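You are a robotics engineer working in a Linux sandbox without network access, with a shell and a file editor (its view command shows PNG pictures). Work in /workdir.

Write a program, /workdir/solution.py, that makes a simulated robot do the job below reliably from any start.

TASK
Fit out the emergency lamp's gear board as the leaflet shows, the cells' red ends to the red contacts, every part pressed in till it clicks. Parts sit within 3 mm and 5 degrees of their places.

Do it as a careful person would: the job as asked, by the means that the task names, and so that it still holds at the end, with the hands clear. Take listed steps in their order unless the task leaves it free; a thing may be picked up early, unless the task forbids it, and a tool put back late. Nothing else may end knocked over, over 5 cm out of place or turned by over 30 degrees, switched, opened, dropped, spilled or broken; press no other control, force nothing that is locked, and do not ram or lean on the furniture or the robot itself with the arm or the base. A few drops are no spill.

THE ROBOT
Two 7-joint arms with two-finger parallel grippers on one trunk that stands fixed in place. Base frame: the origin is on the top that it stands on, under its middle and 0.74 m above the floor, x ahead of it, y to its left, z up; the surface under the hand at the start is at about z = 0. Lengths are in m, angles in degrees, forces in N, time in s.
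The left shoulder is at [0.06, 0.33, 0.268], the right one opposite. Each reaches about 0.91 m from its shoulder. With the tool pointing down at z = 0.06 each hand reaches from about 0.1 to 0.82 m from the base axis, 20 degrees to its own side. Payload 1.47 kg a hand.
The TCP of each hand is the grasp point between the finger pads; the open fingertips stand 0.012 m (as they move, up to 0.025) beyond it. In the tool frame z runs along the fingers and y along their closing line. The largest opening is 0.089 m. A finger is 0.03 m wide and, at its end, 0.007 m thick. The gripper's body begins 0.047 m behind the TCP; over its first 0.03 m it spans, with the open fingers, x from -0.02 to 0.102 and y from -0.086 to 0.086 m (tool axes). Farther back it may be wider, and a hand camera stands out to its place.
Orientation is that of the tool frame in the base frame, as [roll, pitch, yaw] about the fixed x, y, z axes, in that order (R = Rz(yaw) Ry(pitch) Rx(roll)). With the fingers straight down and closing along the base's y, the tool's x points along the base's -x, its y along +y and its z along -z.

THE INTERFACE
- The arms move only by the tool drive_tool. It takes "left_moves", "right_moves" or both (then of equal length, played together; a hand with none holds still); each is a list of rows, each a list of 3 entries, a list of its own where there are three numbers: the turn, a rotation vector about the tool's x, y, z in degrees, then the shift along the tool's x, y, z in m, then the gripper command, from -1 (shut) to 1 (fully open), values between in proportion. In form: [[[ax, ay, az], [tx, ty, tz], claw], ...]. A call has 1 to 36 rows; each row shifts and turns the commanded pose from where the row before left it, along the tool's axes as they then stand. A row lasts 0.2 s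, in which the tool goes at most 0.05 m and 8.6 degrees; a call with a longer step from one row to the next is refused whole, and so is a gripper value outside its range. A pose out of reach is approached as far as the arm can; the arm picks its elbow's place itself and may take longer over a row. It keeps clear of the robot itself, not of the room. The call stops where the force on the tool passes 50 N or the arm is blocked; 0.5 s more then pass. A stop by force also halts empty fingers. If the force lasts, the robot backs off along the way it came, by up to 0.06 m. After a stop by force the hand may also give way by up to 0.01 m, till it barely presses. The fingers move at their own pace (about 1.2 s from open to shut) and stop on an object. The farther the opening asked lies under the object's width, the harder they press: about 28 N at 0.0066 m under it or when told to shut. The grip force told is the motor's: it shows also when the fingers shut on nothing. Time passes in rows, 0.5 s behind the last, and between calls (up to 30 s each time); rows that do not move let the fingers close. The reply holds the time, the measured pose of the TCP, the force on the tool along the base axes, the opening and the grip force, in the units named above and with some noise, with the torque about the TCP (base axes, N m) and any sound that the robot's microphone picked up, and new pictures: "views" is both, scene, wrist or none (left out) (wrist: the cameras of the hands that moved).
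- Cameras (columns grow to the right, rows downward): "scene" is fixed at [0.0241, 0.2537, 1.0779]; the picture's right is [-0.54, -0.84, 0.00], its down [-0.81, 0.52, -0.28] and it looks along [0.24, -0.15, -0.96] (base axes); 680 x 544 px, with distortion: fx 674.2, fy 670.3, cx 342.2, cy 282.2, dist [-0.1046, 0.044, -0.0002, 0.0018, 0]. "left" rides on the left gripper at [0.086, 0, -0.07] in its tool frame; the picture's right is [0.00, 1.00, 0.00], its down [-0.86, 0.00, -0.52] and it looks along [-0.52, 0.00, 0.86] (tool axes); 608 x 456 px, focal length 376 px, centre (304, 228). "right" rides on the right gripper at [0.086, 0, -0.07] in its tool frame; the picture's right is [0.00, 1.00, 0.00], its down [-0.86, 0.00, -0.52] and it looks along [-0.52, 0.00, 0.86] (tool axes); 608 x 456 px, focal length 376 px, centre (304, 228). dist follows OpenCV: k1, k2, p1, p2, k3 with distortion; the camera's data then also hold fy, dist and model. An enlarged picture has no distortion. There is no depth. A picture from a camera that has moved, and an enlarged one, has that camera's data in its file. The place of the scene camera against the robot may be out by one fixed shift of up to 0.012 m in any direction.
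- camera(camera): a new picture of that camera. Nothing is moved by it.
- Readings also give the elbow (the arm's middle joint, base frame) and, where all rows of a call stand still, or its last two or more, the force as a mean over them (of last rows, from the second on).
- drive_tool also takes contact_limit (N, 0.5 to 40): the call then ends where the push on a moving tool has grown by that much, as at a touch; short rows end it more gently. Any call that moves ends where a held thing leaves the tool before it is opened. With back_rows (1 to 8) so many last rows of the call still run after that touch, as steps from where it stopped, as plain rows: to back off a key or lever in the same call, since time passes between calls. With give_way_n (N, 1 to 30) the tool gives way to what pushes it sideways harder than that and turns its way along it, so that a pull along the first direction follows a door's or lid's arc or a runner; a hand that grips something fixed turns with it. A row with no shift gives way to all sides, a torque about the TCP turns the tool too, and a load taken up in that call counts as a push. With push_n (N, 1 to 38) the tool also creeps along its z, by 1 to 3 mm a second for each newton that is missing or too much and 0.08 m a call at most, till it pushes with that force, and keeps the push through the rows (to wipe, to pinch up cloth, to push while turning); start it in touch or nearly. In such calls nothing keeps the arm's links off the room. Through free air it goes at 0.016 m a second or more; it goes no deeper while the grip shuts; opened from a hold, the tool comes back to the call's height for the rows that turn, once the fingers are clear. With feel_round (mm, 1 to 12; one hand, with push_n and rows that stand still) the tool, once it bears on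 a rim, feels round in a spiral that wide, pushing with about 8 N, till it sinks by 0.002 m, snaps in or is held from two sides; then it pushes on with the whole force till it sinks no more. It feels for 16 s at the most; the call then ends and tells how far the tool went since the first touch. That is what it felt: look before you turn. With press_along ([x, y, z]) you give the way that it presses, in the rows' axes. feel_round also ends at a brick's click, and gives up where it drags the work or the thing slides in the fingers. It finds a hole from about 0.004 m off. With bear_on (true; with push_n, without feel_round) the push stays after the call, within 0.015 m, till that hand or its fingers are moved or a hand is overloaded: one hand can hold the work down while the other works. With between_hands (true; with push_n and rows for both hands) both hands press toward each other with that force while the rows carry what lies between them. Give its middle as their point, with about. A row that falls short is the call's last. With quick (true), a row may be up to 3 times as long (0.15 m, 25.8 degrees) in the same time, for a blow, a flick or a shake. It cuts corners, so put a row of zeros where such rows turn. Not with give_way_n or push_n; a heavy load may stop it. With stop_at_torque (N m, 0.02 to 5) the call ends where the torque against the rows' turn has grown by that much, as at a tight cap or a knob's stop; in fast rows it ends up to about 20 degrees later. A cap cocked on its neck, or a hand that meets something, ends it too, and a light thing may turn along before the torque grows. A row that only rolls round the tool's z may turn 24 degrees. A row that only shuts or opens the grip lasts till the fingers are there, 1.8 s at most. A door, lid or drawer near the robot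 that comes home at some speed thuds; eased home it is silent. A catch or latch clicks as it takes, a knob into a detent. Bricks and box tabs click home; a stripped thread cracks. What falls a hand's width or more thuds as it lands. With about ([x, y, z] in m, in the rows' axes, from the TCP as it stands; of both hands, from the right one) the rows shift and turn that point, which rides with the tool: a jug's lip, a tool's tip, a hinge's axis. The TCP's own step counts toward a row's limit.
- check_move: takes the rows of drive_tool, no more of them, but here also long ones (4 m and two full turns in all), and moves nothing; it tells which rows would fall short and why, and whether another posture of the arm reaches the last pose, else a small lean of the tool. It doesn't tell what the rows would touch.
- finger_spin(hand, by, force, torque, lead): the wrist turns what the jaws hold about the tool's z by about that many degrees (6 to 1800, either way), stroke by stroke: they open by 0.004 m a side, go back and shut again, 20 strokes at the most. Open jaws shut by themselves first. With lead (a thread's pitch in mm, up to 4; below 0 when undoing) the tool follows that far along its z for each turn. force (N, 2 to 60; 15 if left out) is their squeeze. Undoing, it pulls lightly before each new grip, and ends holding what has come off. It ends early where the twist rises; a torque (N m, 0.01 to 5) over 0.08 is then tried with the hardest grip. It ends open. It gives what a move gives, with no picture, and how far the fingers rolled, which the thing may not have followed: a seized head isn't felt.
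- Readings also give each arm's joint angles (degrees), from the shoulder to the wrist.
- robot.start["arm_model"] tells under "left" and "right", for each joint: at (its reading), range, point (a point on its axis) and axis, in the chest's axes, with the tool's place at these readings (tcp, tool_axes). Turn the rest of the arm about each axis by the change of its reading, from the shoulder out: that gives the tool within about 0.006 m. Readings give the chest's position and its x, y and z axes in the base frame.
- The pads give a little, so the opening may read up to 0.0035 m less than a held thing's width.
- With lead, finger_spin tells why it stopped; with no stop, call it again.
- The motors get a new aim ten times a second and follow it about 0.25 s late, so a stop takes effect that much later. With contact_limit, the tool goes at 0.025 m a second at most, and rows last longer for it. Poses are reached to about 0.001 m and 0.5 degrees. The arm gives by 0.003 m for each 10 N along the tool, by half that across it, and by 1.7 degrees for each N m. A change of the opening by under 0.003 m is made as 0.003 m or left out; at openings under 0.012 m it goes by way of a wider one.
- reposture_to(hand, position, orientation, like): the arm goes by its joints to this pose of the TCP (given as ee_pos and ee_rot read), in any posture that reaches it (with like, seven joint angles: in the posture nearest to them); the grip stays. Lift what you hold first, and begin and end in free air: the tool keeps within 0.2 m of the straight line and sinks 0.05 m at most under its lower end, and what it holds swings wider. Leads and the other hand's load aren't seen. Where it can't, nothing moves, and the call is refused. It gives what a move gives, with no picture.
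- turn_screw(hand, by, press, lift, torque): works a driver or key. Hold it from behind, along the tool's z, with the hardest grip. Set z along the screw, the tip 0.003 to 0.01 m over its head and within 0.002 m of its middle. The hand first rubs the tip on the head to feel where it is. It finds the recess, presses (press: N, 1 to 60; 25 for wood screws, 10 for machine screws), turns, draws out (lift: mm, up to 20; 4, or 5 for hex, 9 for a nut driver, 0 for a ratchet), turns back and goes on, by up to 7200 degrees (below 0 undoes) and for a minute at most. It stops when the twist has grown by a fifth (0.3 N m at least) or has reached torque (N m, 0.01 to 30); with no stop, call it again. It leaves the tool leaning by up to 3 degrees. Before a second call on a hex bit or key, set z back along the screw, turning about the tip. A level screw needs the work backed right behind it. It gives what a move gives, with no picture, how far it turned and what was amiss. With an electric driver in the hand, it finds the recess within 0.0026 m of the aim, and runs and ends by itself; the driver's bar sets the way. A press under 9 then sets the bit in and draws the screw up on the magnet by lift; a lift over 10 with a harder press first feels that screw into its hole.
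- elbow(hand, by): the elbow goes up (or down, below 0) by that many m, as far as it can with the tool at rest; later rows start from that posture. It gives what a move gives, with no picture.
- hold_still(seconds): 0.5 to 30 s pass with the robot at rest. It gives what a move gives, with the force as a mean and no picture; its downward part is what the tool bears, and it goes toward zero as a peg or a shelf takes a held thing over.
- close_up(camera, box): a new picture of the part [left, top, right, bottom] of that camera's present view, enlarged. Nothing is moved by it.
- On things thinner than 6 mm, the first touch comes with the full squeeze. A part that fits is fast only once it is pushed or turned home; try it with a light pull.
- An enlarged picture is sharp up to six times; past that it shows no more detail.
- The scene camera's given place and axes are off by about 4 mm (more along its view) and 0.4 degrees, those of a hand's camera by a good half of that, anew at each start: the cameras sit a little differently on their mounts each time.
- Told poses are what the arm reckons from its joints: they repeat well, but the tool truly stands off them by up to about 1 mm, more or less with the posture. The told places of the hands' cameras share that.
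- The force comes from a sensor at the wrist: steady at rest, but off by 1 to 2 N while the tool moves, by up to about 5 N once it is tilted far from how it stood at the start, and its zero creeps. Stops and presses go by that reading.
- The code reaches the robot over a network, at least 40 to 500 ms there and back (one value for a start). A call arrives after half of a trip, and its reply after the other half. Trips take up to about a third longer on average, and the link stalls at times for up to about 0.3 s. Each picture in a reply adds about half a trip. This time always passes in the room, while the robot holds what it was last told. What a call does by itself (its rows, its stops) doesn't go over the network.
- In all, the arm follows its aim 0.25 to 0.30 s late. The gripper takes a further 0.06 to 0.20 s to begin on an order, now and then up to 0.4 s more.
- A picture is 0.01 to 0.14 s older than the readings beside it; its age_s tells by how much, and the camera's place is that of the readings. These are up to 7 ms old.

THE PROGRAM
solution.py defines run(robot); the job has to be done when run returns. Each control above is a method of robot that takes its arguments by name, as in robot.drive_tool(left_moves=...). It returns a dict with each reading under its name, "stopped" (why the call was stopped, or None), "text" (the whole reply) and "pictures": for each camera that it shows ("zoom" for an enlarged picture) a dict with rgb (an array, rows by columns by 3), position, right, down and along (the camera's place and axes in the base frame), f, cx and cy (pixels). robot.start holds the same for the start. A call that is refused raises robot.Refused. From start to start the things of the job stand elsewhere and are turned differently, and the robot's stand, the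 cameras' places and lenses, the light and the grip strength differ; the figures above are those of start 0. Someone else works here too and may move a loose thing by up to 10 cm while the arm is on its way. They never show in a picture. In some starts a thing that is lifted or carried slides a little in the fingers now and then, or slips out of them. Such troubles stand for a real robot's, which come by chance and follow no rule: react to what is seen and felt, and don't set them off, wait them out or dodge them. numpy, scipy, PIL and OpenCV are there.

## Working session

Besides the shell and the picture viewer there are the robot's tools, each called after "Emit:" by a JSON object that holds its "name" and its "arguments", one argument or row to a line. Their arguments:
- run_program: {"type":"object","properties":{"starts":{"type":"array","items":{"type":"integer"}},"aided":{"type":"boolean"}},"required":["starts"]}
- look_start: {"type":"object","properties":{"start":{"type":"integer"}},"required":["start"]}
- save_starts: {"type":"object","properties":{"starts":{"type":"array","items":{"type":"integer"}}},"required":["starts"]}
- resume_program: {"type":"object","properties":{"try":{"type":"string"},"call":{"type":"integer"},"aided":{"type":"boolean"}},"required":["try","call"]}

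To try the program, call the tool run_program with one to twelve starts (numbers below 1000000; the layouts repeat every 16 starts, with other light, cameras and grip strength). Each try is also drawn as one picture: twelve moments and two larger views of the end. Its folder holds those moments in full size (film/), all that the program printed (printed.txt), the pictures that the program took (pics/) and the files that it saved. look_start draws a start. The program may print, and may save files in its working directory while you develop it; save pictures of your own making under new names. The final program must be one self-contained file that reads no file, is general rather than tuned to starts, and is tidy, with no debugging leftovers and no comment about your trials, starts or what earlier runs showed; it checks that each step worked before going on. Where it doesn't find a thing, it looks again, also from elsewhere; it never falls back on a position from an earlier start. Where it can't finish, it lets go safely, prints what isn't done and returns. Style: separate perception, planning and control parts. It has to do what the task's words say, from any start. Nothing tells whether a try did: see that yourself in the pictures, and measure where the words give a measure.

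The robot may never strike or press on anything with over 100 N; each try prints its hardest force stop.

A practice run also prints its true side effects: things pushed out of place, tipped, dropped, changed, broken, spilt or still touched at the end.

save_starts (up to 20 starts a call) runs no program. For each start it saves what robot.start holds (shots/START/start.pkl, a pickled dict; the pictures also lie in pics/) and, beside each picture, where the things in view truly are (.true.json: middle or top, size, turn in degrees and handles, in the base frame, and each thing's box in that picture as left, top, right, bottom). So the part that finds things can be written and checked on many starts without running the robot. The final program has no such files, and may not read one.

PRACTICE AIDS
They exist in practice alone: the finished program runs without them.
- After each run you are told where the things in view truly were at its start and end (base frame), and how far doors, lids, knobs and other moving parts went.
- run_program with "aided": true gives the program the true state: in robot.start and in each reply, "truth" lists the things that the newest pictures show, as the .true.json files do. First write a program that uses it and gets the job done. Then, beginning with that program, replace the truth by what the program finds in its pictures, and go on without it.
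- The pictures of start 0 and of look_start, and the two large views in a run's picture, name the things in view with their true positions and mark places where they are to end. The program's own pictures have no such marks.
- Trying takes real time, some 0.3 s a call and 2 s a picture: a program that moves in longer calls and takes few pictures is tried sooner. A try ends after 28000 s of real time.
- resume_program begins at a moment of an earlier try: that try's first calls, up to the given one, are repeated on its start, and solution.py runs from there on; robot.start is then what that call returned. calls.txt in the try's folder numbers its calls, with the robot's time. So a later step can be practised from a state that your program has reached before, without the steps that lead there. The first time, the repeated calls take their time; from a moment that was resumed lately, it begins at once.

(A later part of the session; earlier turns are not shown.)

View /workdir/pics/a.png

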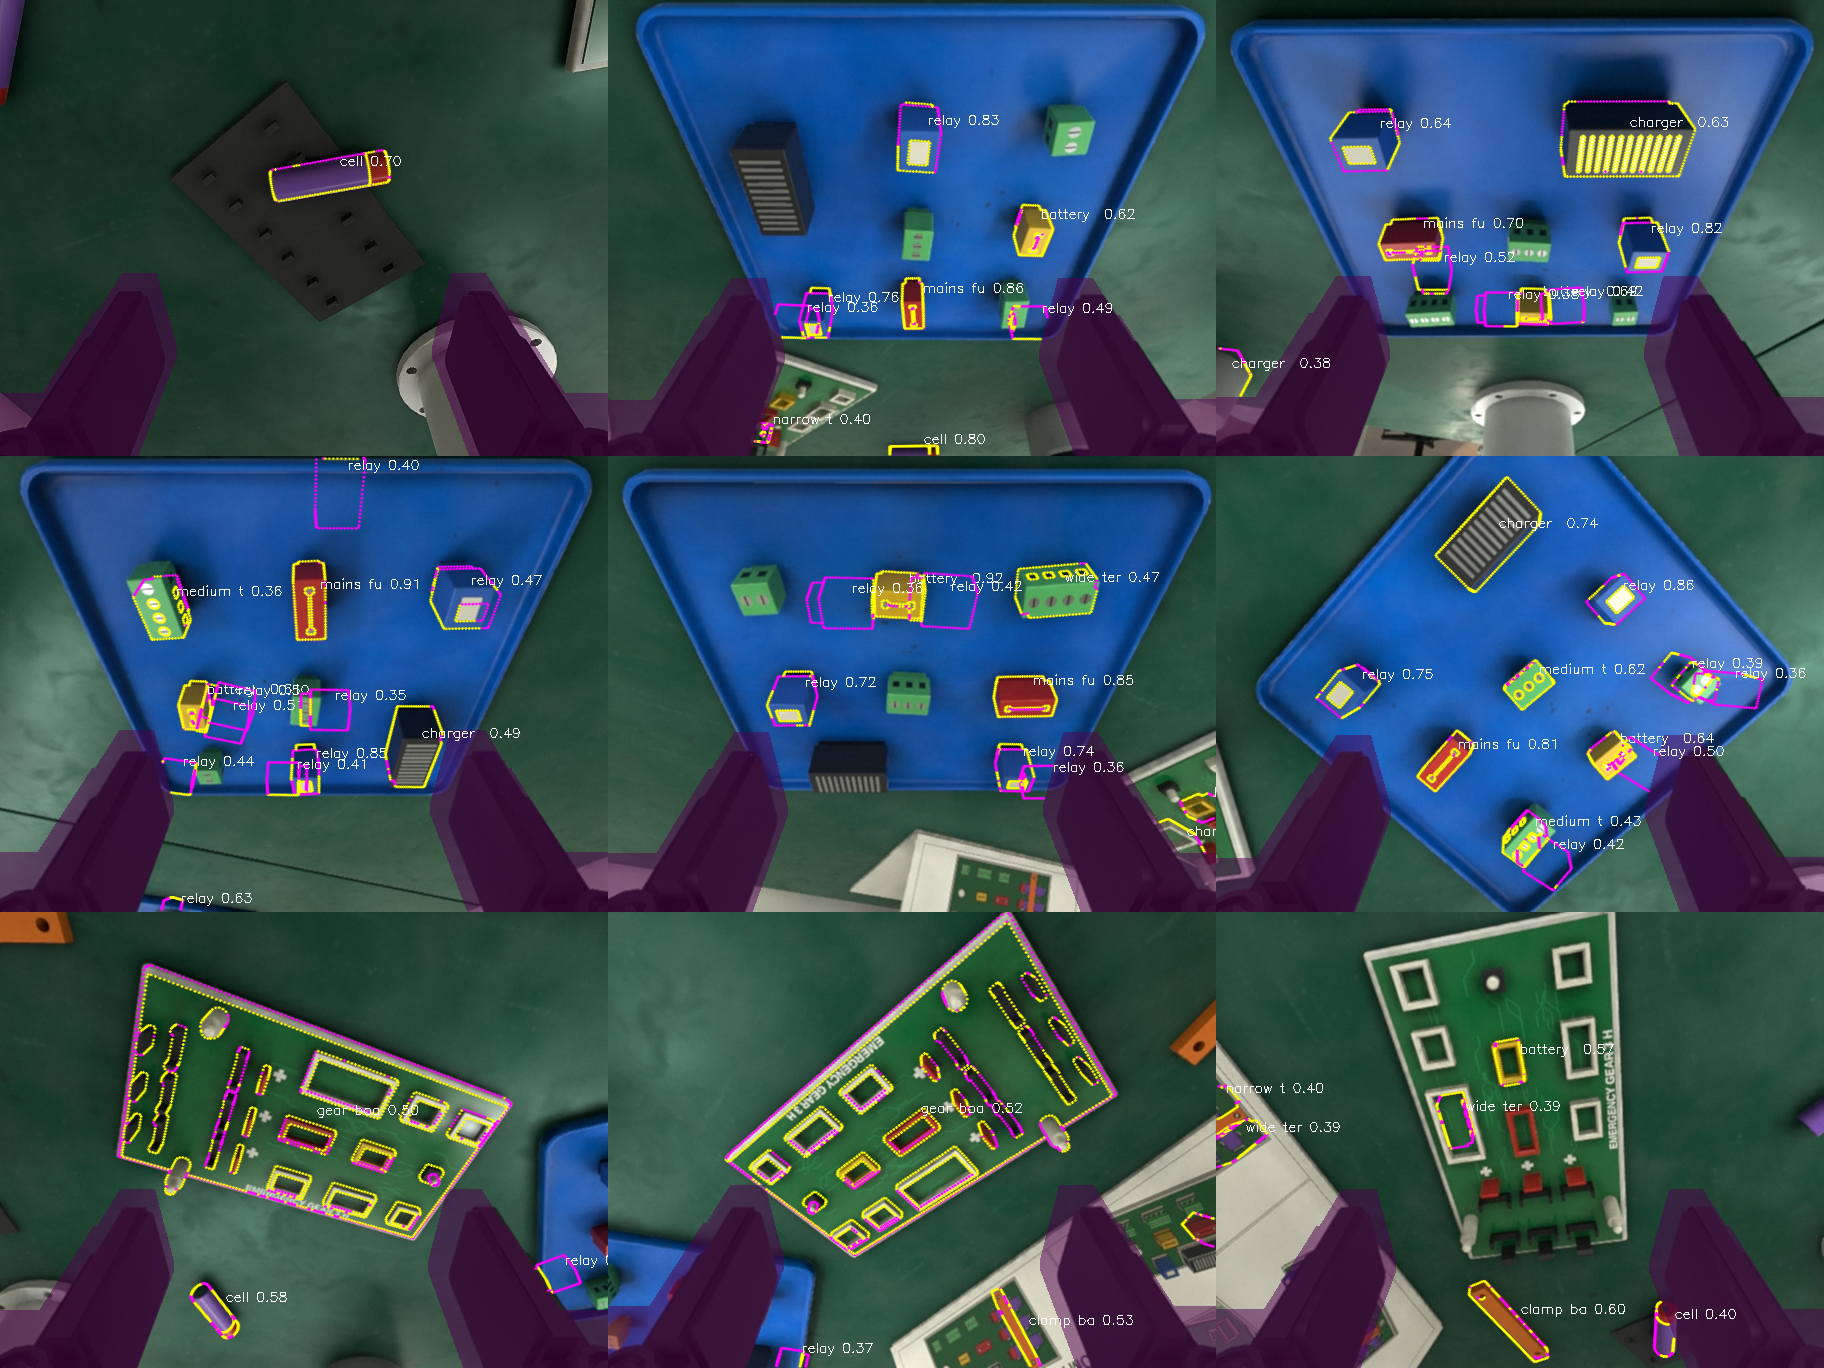

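```bash
cd /workdir; ls; ls src dev data; cat build.sh; cat src/10_geometry.py src/20_product.py
```

```text
build.sh
data
dev
mont.py
pics
runs
shots
solution.py
src
start0
data:
board4.pkl
boardfit.pkl
fingers.pkl
parts4.pkl
phys14.pkl
tray6.pkl

dev:
__pycache__
arm_ov.py
boardfit.py
cols.py
fit0.py
he.py
ortho.py
plib.py
rect.py
show.py
sol.py
t1.py
t2.py
t3.py
t4.py
truths.py
xlib.py

src:
10_geometry.py
20_product.py
30_perception.py
40_robot.py
#!/bin/bash
cd /workdir; cat src/*.py > dev/sol.py
if [ "$1" == "final" ]; then cp dev/sol.py solution.py; fi
"""Fits out the emergency lamp's gear board with two arms and their hand cameras.

The file has these parts: geometry helpers, the product as the leaflet shows it,
perception, planning, control, and the job that ties them together.
Lengths are in metres and angles in radians; a pose is a 4 x 4 matrix.
"""
import itertools
from dataclasses import dataclass, field

import cv2
import numpy as np
from scipy.spatial import ConvexHull
from scipy.spatial.transform import Rotation

# =============================================================================
# Geometry
# =============================================================================

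MM = 0.001
DEG = np.pi / 180
X_AXIS, Y_AXIS, Z_AXIS = np.eye(3)


def shift(x=0.0, y=0.0, z=0.0):
    """A translation; the arguments may be arrays."""
    offset = np.stack(np.broadcast_arrays(x, y, z), -1)
    pose = np.tile(np.eye(4), offset.shape[:-1] + (1, 1))
    pose[..., :3, 3] = offset
    return pose


def turn(axis, angle):
    """A rotation about the axis "x", "y" or "z"; the angle may be an array."""
    i, j = {"x": (1, 2), "y": (2, 0), "z": (0, 1)}[axis]
    pose = np.tile(np.eye(4), np.shape(angle) + (1, 1))
    pose[..., i, i] = pose[..., j, j] = np.cos(angle)
    pose[..., j, i] = np.sin(angle)
    pose[..., i, j] = -np.sin(angle)
    return pose


def make_pose(rotation, position):
    pose = shift(*position)
    pose[:3, :3] = rotation.as_matrix()
    return pose


def step_pose(step):
    """The pose for six numbers: a shift and a rotation vector."""
    return make_pose(Rotation.from_rotvec(step[3:]), step[:3])


def pose_step(pose):
    return np.r_[pose[:3, 3], Rotation.from_matrix(pose[:3, :3]).as_rotvec()]


def inverse(pose):
    return np.linalg.inv(pose)


def apply(pose, points):
    """Points moved by one pose, or by each of many."""
    points = np.asarray(points, float)
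    if points.ndim == 1:
        return pose[..., :3, :3] @ points + pose[..., :3, 3]
    return points @ np.swapaxes(pose[..., :3, :3], -1, -2) + pose[..., None, :3, 3]


def place_of(pose):
    return pose[..., :3, 3]


def heading_of(pose):
    return np.arctan2(pose[1, 0], pose[0, 0])


def tilt_of(pose):
    return np.arccos(np.clip(pose[2, 2], -1, 1))


def gap_between(first, second):
    """Distance and angle between two poses."""
    step = pose_step(inverse(first) @ second)
    return norm(step[:3]), norm(step[3:])


def raised(pose, height):
    return shift(z=height) @ pose


def norm(vectors):
    return np.linalg.norm(vectors, axis=-1)


def unit(vectors):
    vectors = np.asarray(vectors, float)
    return vectors / (norm(vectors)[..., None] + 1e-12)


def wrap(angle):
    return (angle + np.pi) % (2 * np.pi) - np.pi


class Solid:
    """A convex piece in one colour. A mark is a thin piece on a ground of another colour."""

    def __init__(self, corners, colour=None, ground=None):
        self.corners, self.colour, self.ground = np.asarray(corners, float), colour, ground
        self.hull = ConvexHull(self.corners)
        self.planes = np.unique(self.hull.equations.round(6), axis=0)

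    def moved(self, pose):
        return Solid(apply(pose, self.corners), self.colour, self.ground)

    def distance(self, points):
        """Signed distance of points from the piece, taken a little short near its corners."""
        return (points @ self.planes[:, :3].T + self.planes[:, 3]).max(-1)

    def hides(self, eye, points, inset=0.0):
        """Whether the piece lies between the eye and each point."""
        slope = (points - eye) @ self.planes[:, :3].T + 1e-12
        crossing = -(self.planes[:, :3] @ eye + self.planes[:, 3] + inset) / slope
        return np.where(slope < 0, crossing, 0).max(-1) < np.where(slope > 0, crossing, 1).min(-1).clip(max=1)

    def edges(self, spacing):
        """Rows of point, direction and the two face normals, along all edges."""
        rows = []
        for face, neighbours in enumerate(self.hull.neighbors):
            for k, other in enumerate(neighbours):
                normals = self.hull.equations[[face, other], :3]
                if face < other and normals[0] @ normals[1] < 0.9999:
                    start, end = self.corners[np.delete(self.hull.simplices[face], k)]
                    count = int(round(norm(end - start) / spacing + 0.3))
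                    rows += [[start + (end - start) * (i + 0.5) / count, unit(end - start), *normals]
                             for i in range(count)]
        return np.reshape(rows, (-1, 4, 3))

    def spots(self, spacing):
        """Rows of point and normal, spread evenly over the faces."""
        faces = self.corners[self.hull.simplices]
        area = np.cumsum(norm(np.cross(faces[:, 1] - faces[:, 0], faces[:, 2] - faces[:, 0])) / 2)
        chosen = np.searchsorted(area, np.arange(0.5, area[-1] / spacing ** 2) * spacing ** 2)
        shares = np.random.default_rng(0).dirichlet([1, 1, 1], len(chosen))
        return np.stack([np.einsum("nk,nki->ni", shares, faces[chosen]), self.hull.equations[chosen, :3]], 1)


def block(x, y, length, width, bottom, top, colour=None, ground=None, bevel=0.0):
    """A box, with its measures in millimetres."""
    half = np.array([length, width, top - bottom]) / 2 - bevel * (1 - np.eye(3))
    corners = (np.array(list(itertools.product((-1, 1), repeat=3)))[:, None] * half).reshape(-1, 3)
    return Solid(np.unique(corners + [x, y, (top + bottom) / 2], axis=0) * MM, colour, ground)


def turned(x, y, profile, colour=None, ground=None, facets=24):
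    """An upright round piece with a profile of (height, diameter) pairs, in millimetres."""
    angles = np.arange(facets) * 2 * np.pi / facets
    corners = [[x + d / 2 * np.cos(a), y + d / 2 * np.sin(a), z] for z, d in profile for a in angles]
    return Solid(np.array(corners) * MM, colour, ground)


# =============================================================================
# The product: the parts, the board, and the leaflet's steps
# =============================================================================

COLOURS = {
    "purple": (135, 80, 180), "red": (205, 45, 40), "orange": (230, 120, 40), "yellow": (225, 180, 35),
    "blue": (40, 85, 175), "mint": (95, 190, 110), "green": (35, 100, 50),
    "white": (200, 198, 185), "grey": (160, 160, 152), "black": (40, 40, 42),
}
BOARD_TOP = 11.0
PRINT = 0.05
HALF_TURNS = turn("z", np.array([0, np.pi]))
ON_SIDE, ON_END, UPSIDE_DOWN = turn("x", np.pi / 2), turn("y", np.pi / 2), turn("x", np.pi)


class Shape:
    """A rigid thing made of convex pieces, with samples of its edges and its coloured faces."""

    def __init__(self, solids, spacing=1.5 * MM):
        self.solids = solids
        self.corners = np.vstack([solid.corners for solid in solids])
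        self.size = np.ptp(self.corners, axis=0)
        self.radius = norm(self.corners).max()
        edges = [solid.edges(spacing) for solid in solids]
        self.edges = np.vstack(edges)
        self.edge_owner = np.repeat(np.arange(len(solids)), [len(rows) for rows in edges])
        spots = [self._open_spots(solid, 2 * spacing) for solid in solids]
        self.spots, self.spot_area = np.vstack(spots), (2 * spacing) ** 2
        self.spot_colours = np.repeat([solid.colour for solid in solids], [len(rows) for rows in spots])

    def _open_spots(self, solid, spacing):
        """Spots of a piece that no other piece covers; fine print has none."""
        spots = solid.spots(spacing)
        if solid.ground and np.sort(np.ptp(solid.corners, axis=0))[1] < 6 * MM:
            return spots[:0]
        for other in self.solids:
            if other is not solid:
                spots = spots[other.distance(spots[:, 0] + 1.1 * MM * spots[:, 1] * bool(solid.ground)) > 0.7 * MM]
        return spots

    def distance(self, points):
        return np.min([solid.distance(points) for solid in self.solids if not solid.ground], 0)


@dataclass(eq=False)
class Kind:
    """A sort of part. Its frame lies in its middle, with z up as it sits on the board."""
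    name: str
    shape: Shape
    seeds: tuple
    rests: tuple = (np.eye(4), ON_SIDE, ON_END, UPSIDE_DOWN)
    alike: np.ndarray = field(default_factory=lambda: HALF_TURNS)
    round_about: int = None
    grip_height: float = 11 * MM
    lead_in: float = 6 * MM
    click_travel: float = 1.2 * MM


def plug_in(name, size, colour, marks, seeds, foot_colour=None):
    """A body on a narrower plug foot; the marks are given with the top at height zero."""
    length, width, height = size
    body = block(0, 0, length, width, 6 - height / 2, height / 2, colour, bevel=0.45)
    foot = block(0, 0, length - 4, width - 4, -height / 2, 6 - height / 2, foot_colour or colour)
    return Kind(name, Shape([body, foot] + [mark.moved(shift(z=height / 2 * MM)) for mark in marks]), seeds)


def fuse(name, length, colour):
    ends = [block(side * (length / 2 - 5), 0, 3, 4, 0, PRINT, "grey", colour) for side in (-1, 1)]
    wire = block(0, 0, length - 13, 1.2, 0, PRINT, "grey", colour)
    return plug_in(name, (length, 14, 23), colour, ends + [wire], (colour,))


def terminal_block(name, poles):
    marks = []
    for x in (np.arange(poles) - (poles - 1) / 2) * 7.5:
        marks.append(turned(x, 0, [(0, 5), (PRINT, 5)], "grey", "mint", facets=12))
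        marks += [block(x, side * 8, 4, 2 * PRINT, -11.5, -6.5, "black", "mint") for side in (-1, 1)]
    return plug_in(name, (8 * poles, 16, 22), "mint", marks, ("mint",))


CHARGER = plug_in("charger module", (52, 24, 30), "black",
                  [block(x, 0, 1.6, 18, 0, PRINT, "grey", "black") for x in np.linspace(-20, 20, 11)], ("black",))
RELAY = plug_in("relay", (20, 17, 30), "blue", [block(0, 0, 12, 8.5, 0, PRINT, "grey", "blue")],
                ("grey", "blue", "black"), foot_colour="black")
MAINS_FUSE, BATTERY_FUSE = fuse("mains fuse", 32, "red"), fuse("battery fuse", 22, "yellow")
NARROW_BLOCK, MEDIUM_BLOCK, WIDE_BLOCK = (terminal_block(f"{name} terminal block", poles)
                                          for name, poles in (("narrow", 2), ("medium", 3), ("wide", 4)))
CELL = Kind("cell", Shape([turned(0, 0, [(-32.5, 16.6), (-31.8, 18), (21, 18)], "purple").moved(ON_END),
                           turned(0, 0, [(21, 18), (31, 18), (31.7, 16.6)], "red").moved(ON_END)]),
            ("purple", "red"), rests=(np.eye(4),), alike=turn("x", np.array([0, -10, 10, -20, 20]) * DEG),
            round_about=0, grip_height=5 * MM, lead_in=15 * MM, click_travel=6 * MM)
CLAMP_BAR = Kind("clamp bar", Shape([block(0, 0, 128, 16, -4.5, 4.5, "orange")] + [
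                     turned(x, 0, [(-4.5 - PRINT, 7), (4.5 + PRINT, 7)], "black", "orange", 12) for x in (-56, 56)],
                                    spacing=2 * MM),
                 ("orange",), rests=(np.eye(4), ON_SIDE), grip_height=2 * MM, lead_in=9.5 * MM)
BUTTON_CAP = Kind("button cap", Shape([turned(0, 0, [(-7, 16), (5.5, 16), (7, 13)], "white"),
                                       turned(0, 0, [(-7 - PRINT, 7), (-7, 7)], "black", "white", 12)]),
                  ("white",), rests=(np.eye(4), ON_SIDE, UPSIDE_DOWN), alike=turn("z", np.arange(12) * 30 * DEG),
                  round_about=2, grip_height=4 * MM, lead_in=7 * MM)
KINDS = (CELL, CLAMP_BAR, CHARGER, RELAY, MAINS_FUSE, BATTERY_FUSE, BUTTON_CAP, MEDIUM_BLOCK, WIDE_BLOCK, NARROW_BLOCK)


@dataclass(eq=False)
class Seat:
    """A part's place in the board's frame, whose x runs from the cells toward the test button."""
    kind: Kind
    x: float
    y: float
    bottom: float = BOARD_TOP
    heading: float = 0.0
    socket: str = None

    @property
    def pose(self):
        height = self.bottom * MM + self.kind.shape.size[2] / 2
        return shift(self.x * MM, self.y * MM, height) @ turn("z", self.heading)


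CELLS_X, CELL_ROWS, POSTS_Y, POST_TOP, BUTTON_X = -76.5, (31.5, -31.5, 0), (56, -56), 33.8, 98
SEATS = [Seat(CELL, CELLS_X, y, bottom=15) for y in CELL_ROWS] + [
    Seat(CLAMP_BAR, CELLS_X, 0, bottom=POST_TOP, heading=np.pi / 2),
    Seat(CHARGER, 12, 43.7, socket="white"),
    Seat(RELAY, 66.6, 43.7, socket="white"),
    Seat(RELAY, 103.1, 43.7, socket="white"),
    Seat(MAINS_FUSE, 0, 0, socket="red"),
    Seat(BATTERY_FUSE, 50.8, 0, socket="yellow"),
    Seat(BUTTON_CAP, BUTTON_X, 0, bottom=17),
    Seat(MEDIUM_BLOCK, 1.8, -43.8, socket="white"),
    Seat(WIDE_BLOCK, 51.4, -43.8, socket="white"),
    Seat(NARROW_BLOCK, 98, -43.8, socket="white"),
]


def board_solids():
    """The bare board: plate, circuit board, sockets, cell clips, contacts, posts and button."""
    solids = [block(0, 0, 244, 136, 0, 9, "white", bevel=0.8), block(0, 0, 238, 130, 9, BOARD_TOP, "green", "white")]
    for seat in SEATS:
        if seat.socket:
            length, width = seat.kind.shape.size[:2] / MM + 3.4
            solids.append(block(seat.x, seat.y, length, width, BOARD_TOP, 17, seat.socket))
            solids.append(block(seat.x, seat.y, length - 5, width - 5, 17, 17 + PRINT, "hole", seat.socket))
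    for y in CELL_ROWS:
        solids += [block(CELLS_X + side * 35.8, y, 3.8, 12, BOARD_TOP, 29, colour)
                   for side, colour in ((1, "red"), (-1, "black"))]
        for x in (CELLS_X - 19.5, CELLS_X + 19.5):
            solids.append(block(x, y, 6, 24, BOARD_TOP, 15, "black"))
            solids += [block(x, y + side * 11, 6, 3, 15, 23, "black") for side in (-1, 1)]
    for y in POSTS_Y:
        solids.append(turned(CELLS_X, y, [(BOARD_TOP, 11.4), (POST_TOP, 11.4)], "white", facets=16))
        solids.append(turned(CELLS_X, y, [(POST_TOP, 6.4), (42, 6.4), (43, 4.5)], "white", facets=12))
    solids.append(block(BUTTON_X, 0, 12, 12, BOARD_TOP, 17, "black"))
    solids.append(turned(BUTTON_X, 0, [(17, 6), (23, 6), (24, 4.4)], "white", facets=12))
    return solids


BOARD = Kind("gear board", Shape(board_solids(), spacing=2.5 * MM), ("yellow",), rests=(np.eye(4),))
LEAFLET = Solid([[x, y, z] for x, z in ((0, 0), (0.193, 0), (0.193, 0.265), (0.14, 0.265)) for y in (-0.21, 0.21)])
```

```bash
cd /workdir; cat src/30_perception.py src/40_robot.py
```

```text
# =============================================================================
# Perception: pictures, fitting shapes to them, and finding things
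# =============================================================================

def colour_masks(image):
    """For each named colour, the pixels that may show it."""
    hue, saturation, value = np.moveaxis(cv2.cvtColor(image / 255, cv2.COLOR_RGB2HSV), -1, 0)

    def tinted(low, high, least):
        return ((hue - low) % 360 < high - low) & (saturation > least) & (value > 0.06)

    green, blue = tinted(100, 180, 0.22), tinted(195, 242, 0.35)
    level = np.median(value[green | blue]) if (green | blue).any() else np.median(value)
    neutral = saturation < 0.27
    return {
        "purple": tinted(243, 310, 0.22), "red": tinted(-28, 15, 0.38), "orange": tinted(15, 35, 0.45),
        "yellow": tinted(35, 64, 0.42), "green": green, "blue": blue, "mint": tinted(100, 140, 0.25),
        "white": neutral & (value > 1.15 * level), "grey": neutral & (value > 0.5 * level),
        "black": neutral | (value < 0.3 * level),
    }


class View:
    """A picture, the pose of its camera, and which of its pixels are blocked from sight."""

    def __init__(self, picture, correction=np.eye(4)):
        axes = np.transpose([picture[axis] for axis in ("right", "down", "along")])
        self.pose = make_pose(Rotation.from_matrix(axes), picture["position"]) @ correction
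        self.eye = place_of(self.pose)
        self.focal, self.centre = picture["f"], np.array([picture["cx"], picture["cy"]]) - 0.5
        self.image = cv2.GaussianBlur(picture["rgb"].astype(np.float32), (0, 0), 0.7)
        self.masks = colour_masks(self.image)
        self.free = np.ones(self.image.shape[:2], bool)

    def depth(self, points):
        return (points - self.eye) @ self.pose[:3, 2]

    def project(self, points):
        local = (points - self.eye) @ self.pose[:3, :3]
        return self.centre + self.focal * local[..., :2] / np.maximum(local[..., 2:], 0.005)

    def on_level(self, pixels, height):
        """Where the rays of these pixels meet a level plane."""
        rays = (pixels - self.centre) / self.focal @ self.pose[:3, :2].T + self.pose[:3, 2]
        return self.eye + rays * ((height - self.eye[2]) / np.minimum(rays[..., 2], -0.01))[..., None]

    def read(self, mask, pixels):
        """The mask's value at the pixels; outside the picture it is false."""
        limit = np.array(mask.shape[::-1]) - 1
        inside = ((pixels > 1) & (pixels < limit - 1)).all(-1)
        index = np.rint(np.clip(pixels, 0, limit)).astype(int)
        return mask[index[..., 1], index[..., 0]] & inside

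    def shows(self, points):
        return self.read(self.free, self.project(points))

    def outline(self, solids, pose, margin=2):
        """The pixels that the solids cover."""
        mask = np.zeros(self.free.shape, np.uint8)
        for solid in solids:
            corners = apply(pose, solid.corners)
            if self.depth(corners).min() > 0.005:
                cv2.fillConvexPoly(mask, cv2.convexHull(np.rint(self.project(corners)).astype(np.int32)), 1)
        return cv2.dilate(mask, np.ones((2 * margin + 1,) * 2, np.uint8)) > 0

    def block_where(self, hidden):
        """Blocks the pixels whose point just over the table is hidden, as the given function tells."""
        height, width = self.free.shape
        grid = np.stack(np.meshgrid(np.arange(1.5, width, 4), np.arange(1.5, height, 4)), -1)
        mask = hidden(self.eye, self.on_level(grid, 0.015).reshape(-1, 3)).reshape(grid.shape[:2])
        self.free &= cv2.resize(mask.astype(np.uint8), (width, height), interpolation=cv2.INTER_NEAREST) == 0


@dataclass(eq=False)
class Thing:
    """Something of a known kind at a pose; trust tells how well pictures bore it out, from 0 to 1."""
    kind: Kind
    pose: np.ndarray
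    trust: float = 0.0

    @property
    def place(self):
        return place_of(self.pose)

    def distance(self, points):
        return self.kind.shape.distance(apply(inverse(self.pose), points))


def on_silhouette(edges, eye):
    """Which edge samples lie between a face turned to the eye and one turned away."""
    sight = eye[..., None, :] - edges[:, 0]
    return ((sight * edges[:, 2]).sum(-1) > 0) != ((sight * edges[:, 3]).sum(-1) > 0)


def visible_edges(view, shape, pose, others):
    """Indices of the shape's edge samples that should show as a change of colour."""
    eye = apply(inverse(pose), view.eye)
    index = np.flatnonzero(on_silhouette(shape.edges, eye) & view.shows(apply(pose, shape.edges[:, 0])))
    points, owner = shape.edges[index, 0], shape.edge_owner[index]
    beside = points + 0.6 * MM * unit(shape.edges[index, 2] + shape.edges[index, 3])
    colours = np.array([solid.colour for solid in shape.solids])[owner]
    hidden = np.zeros(len(index), bool)
    for k, solid in enumerate(shape.solids):
        if not solid.ground:
            hidden |= (owner != k) & solid.hides(eye, points, inset=0.2 * MM)
            alike = (owner != k) & (colours == solid.colour) & (solid is not shape.solids[0] or len(shape.solids) < 20)
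            hidden[alike] |= solid.hides(eye, eye + 2 * (beside[alike] - eye))
    for other in others:
        into = inverse(other.pose)
        for solid in other.kind.shape.solids[:2]:
            hidden |= solid.hides(apply(into, view.eye), apply(into @ pose, points), inset=-0.8 * MM)
    return index[~hidden]


def find_edges(view, shape, pose, index, reach):
    """Searches across each edge sample, so many metres either way, for where its piece's colour ends.

    Gives the points, the outward directions in the picture, the pixels found and which of them are sound.
    """
    edges, owner = shape.edges[index], shape.edge_owner[index]
    points = apply(pose, edges[:, 0])
    pixels = view.project(points)
    along = unit(view.project(apply(pose, edges[:, 0] + 1e-4 * edges[:, 1])) - pixels)
    outward = view.project(apply(pose, edges[:, 0] + 1e-4 * (edges[:, 2] + edges[:, 3]))) - pixels
    across = along[:, ::-1] * [-1, 1]
    across *= np.sign((across * outward).sum(-1))[:, None]

    span = max(reach * view.focal / np.median(view.depth(points)), 2.0)
    offsets = np.arange(-np.ceil(span) - 1.5, np.ceil(span) + 1.6, 0.5)
    line = pixels[:, None] + offsets[:, None] * across[:, None]
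    profile = sum(cv2.remap(view.image, (line + side * along[:, None]).astype(np.float32), None, cv2.INTER_LINEAR,
                            borderMode=cv2.BORDER_REPLICATE) for side in (-1, 0, 1)) / 3

    inner = np.array([COLOURS.get(solid.colour, (0, 0, 0)) for solid in shape.solids], float)[owner]
    ground = np.array([COLOURS.get(solid.ground, (0, 0, 0)) for solid in shape.solids], float)[owner]
    shade = unit(inner)[:, None]
    strangeness = norm(profile - (profile * shade).sum(-1, keepdims=True) * shade)
    toward_ground = (profile * unit(ground - inner)[:, None]).sum(-1)
    by_brightness = ground.any(-1) & (np.abs(norm(ground) - norm(inner)) > 100)
    level = np.where(by_brightness[:, None], toward_ground, strangeness)

    rise, offsets = level[:, 3:] - level[:, :-3], (offsets[3:] + offsets[:-3]) / 2
    peaks = (rise[:, 1:-1] >= rise[:, 2:]) & (rise[:, 1:-1] >= rise[:, :-2])
    best = np.argmax(peaks * rise[:, 1:-1] * np.exp(-0.5 * (offsets[1:-1] / (0.8 * span)) ** 2), 1)
    rows = np.arange(len(index))
    before, peak, after = (rise[rows, best + k] for k in range(3))
    fine = np.clip(0.25 * (before - after) / np.minimum(before - 2 * peak + after, -1e-6), -0.5, 0.5)
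    found = pixels + (offsets[best + 1] + fine)[:, None] * across
    return points, across, found, peaks[rows, best] & (peak > 3.5) & view.read(view.free, found)


def edge_misfit(view, shape, pose, index, reach):
    """For each edge sample: how far off the picture's edge lies, the doubt in that, and its rate with the pose."""
    points, across, found, sound = find_edges(view, shape, pose, index, reach)
    pixel = view.depth(points) / view.focal
    misfit = np.where(sound, ((found - view.project(points)) * across).sum(-1) * pixel, np.inf)
    sideways = across @ view.pose[:3, :2].T
    normal = sideways - (((points - view.eye) * sideways).sum(-1) / view.depth(points))[:, None] * view.pose[:3, 2]
    return misfit, np.hypot(0.4 * pixel, 0.12 * MM), np.c_[normal, np.cross(points - place_of(pose), normal)]


def agreement(view, thing, others=()):
    """The share of the thing's edges that the picture bears out."""
    shape = thing.kind.shape
    index = visible_edges(view, shape, thing.pose, others)
    if len(index) < 10:
        return 0.0
    misfit, doubt, _ = edge_misfit(view, shape, thing.pose, index, 1 * MM)
    borne_out = np.abs(misfit) < 3 * doubt
    may_blend_in = np.array([solid.colour == "blue" for solid in shape.solids])[shape.edge_owner[index]]
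    return borne_out.sum() / max((borne_out | ~may_blend_in).sum(), 20)


def fit(views, thing, leeway, reach, others=(), axes=np.eye(3)):
    """The thing with its pose fitted to the edges in the views.

    Leeway is the doubt in the given pose, along and about the axes; reach is how far edges are sought at first.
    """
    shape, pose, frame = thing.kind.shape, thing.pose.copy(), np.kron(np.eye(2), axes)
    for stage, span in enumerate(np.geomspace(reach, 0.7 * MM, 7)):
        if stage % 3 == 0:
            seen = [(view, visible_edges(view, shape, pose, others)) for view in views]
        rows = [edge_misfit(view, shape, pose, index, span) for view, index in seen if len(index)]
        if not rows:
            break
        misfit, doubt, rate = (np.concatenate(column) for column in zip(*rows))
        misfit, doubt, rate = (column[np.isfinite(misfit)] for column in (misfit, doubt, rate @ frame))
        drift = np.r_[place_of(pose) - thing.place,
                      Rotation.from_matrix(pose[:3, :3] @ thing.pose[:3, :3].T).as_rotvec()] @ frame
        step = np.zeros(6)
        for _ in range(4):
            scale = np.maximum(doubt, 0.25 * span)
            weight = 1 / (scale ** 2 + (misfit - rate @ step) ** 2) / 8
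            hold = 1 / (np.square(leeway) + (drift + step) ** 2 / 6)
            step = np.linalg.solve(rate.T * weight @ rate + np.diag(hold), rate.T * weight @ misfit - hold * drift)
        step = frame @ step
        pose = make_pose(Rotation.from_rotvec(step[3:]) * Rotation.from_matrix(pose[:3, :3]), place_of(pose) + step[:3])
    fitted = Thing(thing.kind, pose)
    fitted.trust = agreement(views[-1], fitted, others)
    return fitted


def leeway(sideways, upward, tilt, spin):
    return np.array([sideways * MM, sideways * MM, upward * MM, tilt * DEG, tilt * DEG, spin * DEG])


def facing_areas(view, spots, poses):
    """For each pose and spot, the cosine under which the view sees it; zero if turned away."""
    sight = unit(apply(inverse(poses), view.eye)[:, None] - spots[:, 0])
    return np.maximum((sight * spots[:, 1]).sum(-1), 0)


def colour_match(view, kind, poses, masks):
    """For each pose: how far the picture has the kind's colours inside its outline, and others round it."""
    shape = kind.shape
    every = max(len(shape.spots) // 800, 1)
    spots, colours = shape.spots[::every], shape.spot_colours[::every]
    pixels = view.project(apply(poses, spots[:, 0]))
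    facing = facing_areas(view, spots, poses)
    areas = facing * view.read(view.free, pixels)
    score, total = 0.0, 1e-9
    for colour in set(colours) & set(masks):
        own = colours == colour
        area = areas[:, own].sum(1) + 1e-9
        score += (areas[:, own] * view.read(masks[colour], pixels[:, own])).sum(1) / np.sqrt(area)
        total += np.sqrt(area)
    score *= np.minimum(areas.sum(1) / facing.sum(1) / 0.6, 1) / total
    body = shape.solids[0].colour
    if body == "blue" or kind is BOARD:
        return score
    edges = shape.edges[shape.edge_owner == 0][::3]
    ring = view.project(apply(poses, edges[:, 0] + 3 * MM * unit(edges[:, 2] + edges[:, 3])))
    counted = on_silhouette(edges, apply(inverse(poses), view.eye)) & view.read(view.free, ring)
    return score * (1 - (counted & view.read(masks[body], ring)).sum(1) / np.maximum(counted.sum(1), 1))


def guess_poses(view, kind, rest, colour, centre, area, floor):
    """Poses at all headings that put the kind's patch of this colour on a blob of about its size."""
    shape = kind.shape
    count = 72 if kind is BOARD else 24
    poses = turn("z", np.arange(count) * 2 * np.pi / count) @ rest
    poses[:, :3, 3] = view.on_level(centre, floor + shape.size[2] / 2)
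    poses[:, 2, 3] = floor - apply(rest, shape.corners)[:, 2].min()
    spots = shape.spots[[name == colour or (name, colour) == ("grey", "black") for name in shape.spot_colours]]
    facing = facing_areas(view, spots, poses) + 1e-9
    middle = (apply(poses, spots[:, 0]) * facing[..., None]).sum(1) / facing.sum(1)[:, None]
    poses[:, :3, 3] += view.on_level(np.tile(centre, (count, 1)), middle[:, 2]) - middle
    ratio = area * (view.depth(middle) / view.focal) ** 2 / (facing.sum(1) * shape.spot_area)
    return poses[(ratio > 0.35) & (ratio < 3.5)]


def best_guess(view, kind, poses, masks):
    """The pose that matches the colours best, improved by a short random search."""
    random = np.random.default_rng(0)
    scores = colour_match(view, kind, poses, masks)
    for spread in (1.0, 0.6, 0.3):
        if scores.max() < 0.3:
            break
        best = poses[scores.argmax()]
        x, y, spin = random.normal(size=(3, 40)) * spread * [[4 * MM], [4 * MM], [min(3 * MM / kind.shape.radius, 0.15)]]
        poses = shift(best[0, 3] + x, best[1, 3] + y) @ turn("z", spin) @ shift(-best[0, 3], -best[1, 3]) @ best
        poses[0] = best
        scores = colour_match(view, kind, poses, masks)
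    return poses[scores.argmax()], scores.max()


def detect(view, kinds, floor_at, others=(), wanted=lambda place: True):
    """The things of these kinds in a view, apart from the others that are known to be there."""
    unexplained, found = view.free.copy(), []
    for other in others:
        unexplained &= ~view.outline(other.kind.shape.solids[2 * (other.kind is BOARD):], other.pose)
    for _ in range(2):
        candidates = []
        masks = {colour: mask & unexplained for colour, mask in view.masks.items()}
        for colour in {colour for kind in kinds for colour in kind.seeds}:
            closed = cv2.morphologyEx(masks[colour].astype(np.uint8), cv2.MORPH_CLOSE, np.ones((3, 3), np.uint8))
            _, _, stats, centres = cv2.connectedComponentsWithStats(closed)
            for area, centre in zip(stats[1:, cv2.CC_STAT_AREA], centres[1:]):
                place = view.on_level(centre, 0.015)
                if area >= 20 and wanted(place):
                    for kind in kinds:
                        if colour in kind.seeds:
                            candidates += explain_blob(view, kind, colour, centre, area, floor_at(place), masks, others)
        known = len(found)
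        for thing in sorted(candidates, key=lambda thing: -thing.trust):
            if all(other.distance(thing.place) > 3 * MM for other in found):
                found.append(thing)
                unexplained &= ~view.outline(thing.kind.shape.solids, thing.pose)
        if not any(thing.kind is CELL for thing in found[known:]):
            break
        kinds = (CELL,)
    return found


def explain_blob(view, kind, colour, centre, area, floor, masks, others):
    """The ways in which a thing of this kind, resting on any of its sides, accounts for a blob."""
    things = []
    for rest in kind.rests:
        poses = guess_poses(view, kind, rest, colour, centre, area, floor)
        pose, match = best_guess(view, kind, poses, masks) if len(poses) else (None, 0)
        if match > 0.5:
            thing = fit([view], Thing(kind, pose), leeway(5, 3, 2, 10), 3 * MM, others)
            thing.trust *= colour_match(view, kind, thing.pose[None], masks)[0] * (1 if rest is kind.rests[0] else 0.9)
            if thing.trust > 0.35:
                things.append(thing)
            if thing.trust > 0.75:
                break
    return things


# =============================================================================
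# Planning: the arms, the room, and the ways through it
# =============================================================================

SIDES = ("left", "right")
POINTING_DOWN = turn("x", np.pi)
UPPER_ARM = np.array([0.0525, 0.0, 0.293])
FOREARM = np.array([-0.0775, 0.0, 0.3425])
WRIST = np.array([-0.076, 0.0, 0.2473])
CAMERA_MOUNT = shift(0.086, 0.0, -0.07) @ turn("y", -31.1 * DEG) @ turn("z", 90 * DEG)

# Capsules round the right arm's links as (link, one end, other end, radius); link 7 is the tool.
LINK_CAPSULES = [
    (0, (0, 0, -0.268), (0, 0, -0.06), 0.048),
    (0, (0, 0, -0.31), (0, 0, -0.31), 0.082),
    (1, (0, -0.008, 0), (0, 0.03, 0), 0.050),
    (2, (0, 0.075, 0), (0, 0.075, 0.09), 0.048),
    (2, (0, 0.06, 0.11), (0, 0, 0.16), 0.046),
    (3, (0, 0, 0.19), (0.0525, 0, 0.293), 0.048),
    (4, (0, -0.07, 0), (-0.0775, -0.06, 0.07), 0.047),
    (4, (-0.0775, -0.03, 0.08), (-0.0775, 0, 0.16), 0.044),
    (5, (0, -0.01, -0.15), (0, -0.07, -0.09), 0.040),
    (5, (0, -0.07, -0.05), (0, -0.06, 0), 0.040),
    (6, (0, -0.02, 0), (-0.076, 0, 0), 0.042),
    (6, (-0.076, 0, -0.02), (-0.076, 0, 0.08), 0.044),
    (7, (0, -0.012, -0.115), (0, 0.012, -0.115), 0.042),
    (7, (0, -0.025, -0.075), (0, 0.025, -0.075), 0.028),
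    (7, (0.045, 0, -0.10), (0.086, 0, -0.075), 0.021),
]
TRUNK_CAPSULES = [
    ((0, 0, 0.01), (0, 0, 0.06), 0.052),
    ((0.045, 0, 0.095), (-0.08, 0, 0.095), 0.032),
    ((0, 0, 0.10), (-0.20, 0, 0.80), 0.028),
]


def capsule_balls(start, end, radius):
    """Rows of centre and radius that cover a capsule."""
    count = 1 + int(np.ceil(norm(np.subtract(end, start)) / radius))
    return np.c_[np.linspace(start, end, count), np.full(count, radius)]


TRUNK_BALLS = np.vstack([capsule_balls(*capsule) for capsule in TRUNK_CAPSULES])


def tip_reach(opening):
    """How far the fingertips stand beyond the TCP; they swing forward as they shut."""
    return np.interp(opening, [0.0, 0.02, 0.031, 0.045, 0.067, 0.089],
                     [0.0248, 0.0252, 0.0248, 0.0235, 0.0195, 0.0155])


def finger_solids(opening):
    """The fingers in the tool frame: plate, backing, knuckle and link of each."""
    tip, inner = tip_reach(opening) / MM, opening / 2 / MM
    return [block(0, side * (inner + (near + far) / 2), width, far - near, tip - top, tip - bottom)
            for side in (-1, 1)
            for width, near, far, bottom, top in ((31, 0, 7, 0, 38), (17, 7, 13, 8, 38), (29, 2, 19, 38, 70),
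                                                  (18, 19, 48, 48, 85))]


def finger_balls(opening):
    tip, inner = tip_reach(opening), opening / 2
    return np.array([[0, side * (inner + out), tip - up, radius] for side in (-1, 1)
                     for out, up, radius in ((0.003, 0.014, 0.016), (0.008, 0.038, 0.017), (0.020, 0.068, 0.023))])


def hand_pose(position, heading, lean=0.0):
    """A tool pointing down, its camera on the heading's side; a positive lean lifts the camera."""
    return shift(*position) @ turn("z", heading) @ POINTING_DOWN @ turn("y", lean)


class Chain:
    """Kinematics and outline of one arm. The left arm mirrors the right one."""

    def __init__(self, side, start):
        model = start["arm_model"][side]
        self.mirror = np.sign(model["axis"][0][2])
        self.signs = np.array([self.mirror, 1] * 3 + [self.mirror])
        self.shoulder = np.add(model["point"][0], start["chest position"])
        self.limits = np.array(model["range"]) * DEG
        balls = [(link, ball * [1, self.mirror, 1, 1])
                 for link, *capsule in LINK_CAPSULES for ball in capsule_balls(*capsule)]
        self.ball_links = np.array([link for link, _ in balls])
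        self.link_balls = np.array([ball for _, ball in balls])

    def frames(self, joints):
        """The frames of the foot, the six links and the tool, for one posture or many."""
        a = np.moveaxis(np.asarray(joints) * self.signs, -1, 0)
        steps = [turn("z", a[0]), turn("y", a[1]), turn("z", a[2]), shift(*UPPER_ARM) @ turn("y", a[3]),
                 shift(*FOREARM) @ turn("z", a[4]), turn("y", a[5]), shift(*WRIST) @ turn("z", a[6] + np.pi)]
        foot = np.broadcast_to(shift(*self.shoulder), steps[0].shape)
        return np.stack(list(itertools.accumulate(steps, np.matmul, initial=foot)), -3)

    def tool(self, joints):
        return self.frames(joints)[..., 7, :, :]

    def balls(self, joints, extra):
        """Centres, radii and link numbers of the outline, with extra balls given in the tool frame."""
        balls, links = np.vstack([self.link_balls, extra]), np.r_[self.ball_links, np.full(len(extra), 7)]
        frames = self.frames(joints)[..., links, :3, :]
        return np.einsum("...kij,kj->...ki", frames[..., :3], balls[:, :3]) + frames[..., 3], balls[:, 3], links

    def postures(self, pose, margin=7 * DEG):
        """The elbow-up postures that reach a pose, sampled along the last joint."""
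        a7 = np.arange(-174, 175, 2) * DEG
        wrist = pose @ turn("z", -np.pi - a7) @ shift(*-WRIST)
        span = place_of(wrist) - self.shoulder
        upper, fore = norm(UPPER_ARM), norm(FOREARM)
        bend = (norm(span) ** 2 - upper ** 2 - fore ** 2) / (2 * upper * fore)
        a4 = (np.arccos(np.clip(bend, -1, 1)) + np.arctan2(UPPER_ARM[0], UPPER_ARM[2])
              - np.arctan2(FOREARM[0], FOREARM[2]))
        from_elbow = apply(turn("y", -a4), UPPER_ARM) + FOREARM
        from_wrist = np.einsum("nji,nj->ni", wrist[:, :3, :3], span)
        square = from_elbow[:, 0] ** 2 - from_wrist[:, 1] ** 2
        across = np.sign(from_elbow[:, 0]) * np.sqrt(np.maximum(square, 0))
        found = []
        for reach in (across, -across):
            a6 = wrap(np.arctan2(reach, from_elbow[:, 2]) - np.arctan2(from_wrist[:, 0], from_wrist[:, 2]))
            a5 = wrap(np.arctan2(0, from_elbow[:, 0]) - np.arctan2(from_wrist[:, 1], reach))
            rest = wrist @ turn("y", -a6) @ turn("z", -a5) @ turn("y", -a4)
            for way in (1, -1):
                a1 = np.arctan2(way * rest[:, 1, 2], way * rest[:, 0, 2])
                a2 = way * np.arccos(np.clip(rest[:, 2, 2], -1, 1))
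                a3 = np.arctan2(way * rest[:, 2, 1], -way * rest[:, 2, 0])
                joints = np.stack([a1, a2, a3, a4, a5, a6, a7], 1) * self.signs
                found.append(joints[(np.abs(bend) < 0.98) & (square > 0)])
        joints = np.vstack(found)
        margins = np.where(np.arange(7) == 3, margin / 4, margin)
        within = ((joints > self.limits[:, 0] + margins) & (joints < self.limits[:, 1] - margins)).all(1)
        return joints[within & (np.abs(joints[:, [2, 4]]) < 110 * DEG).all(1)]
```

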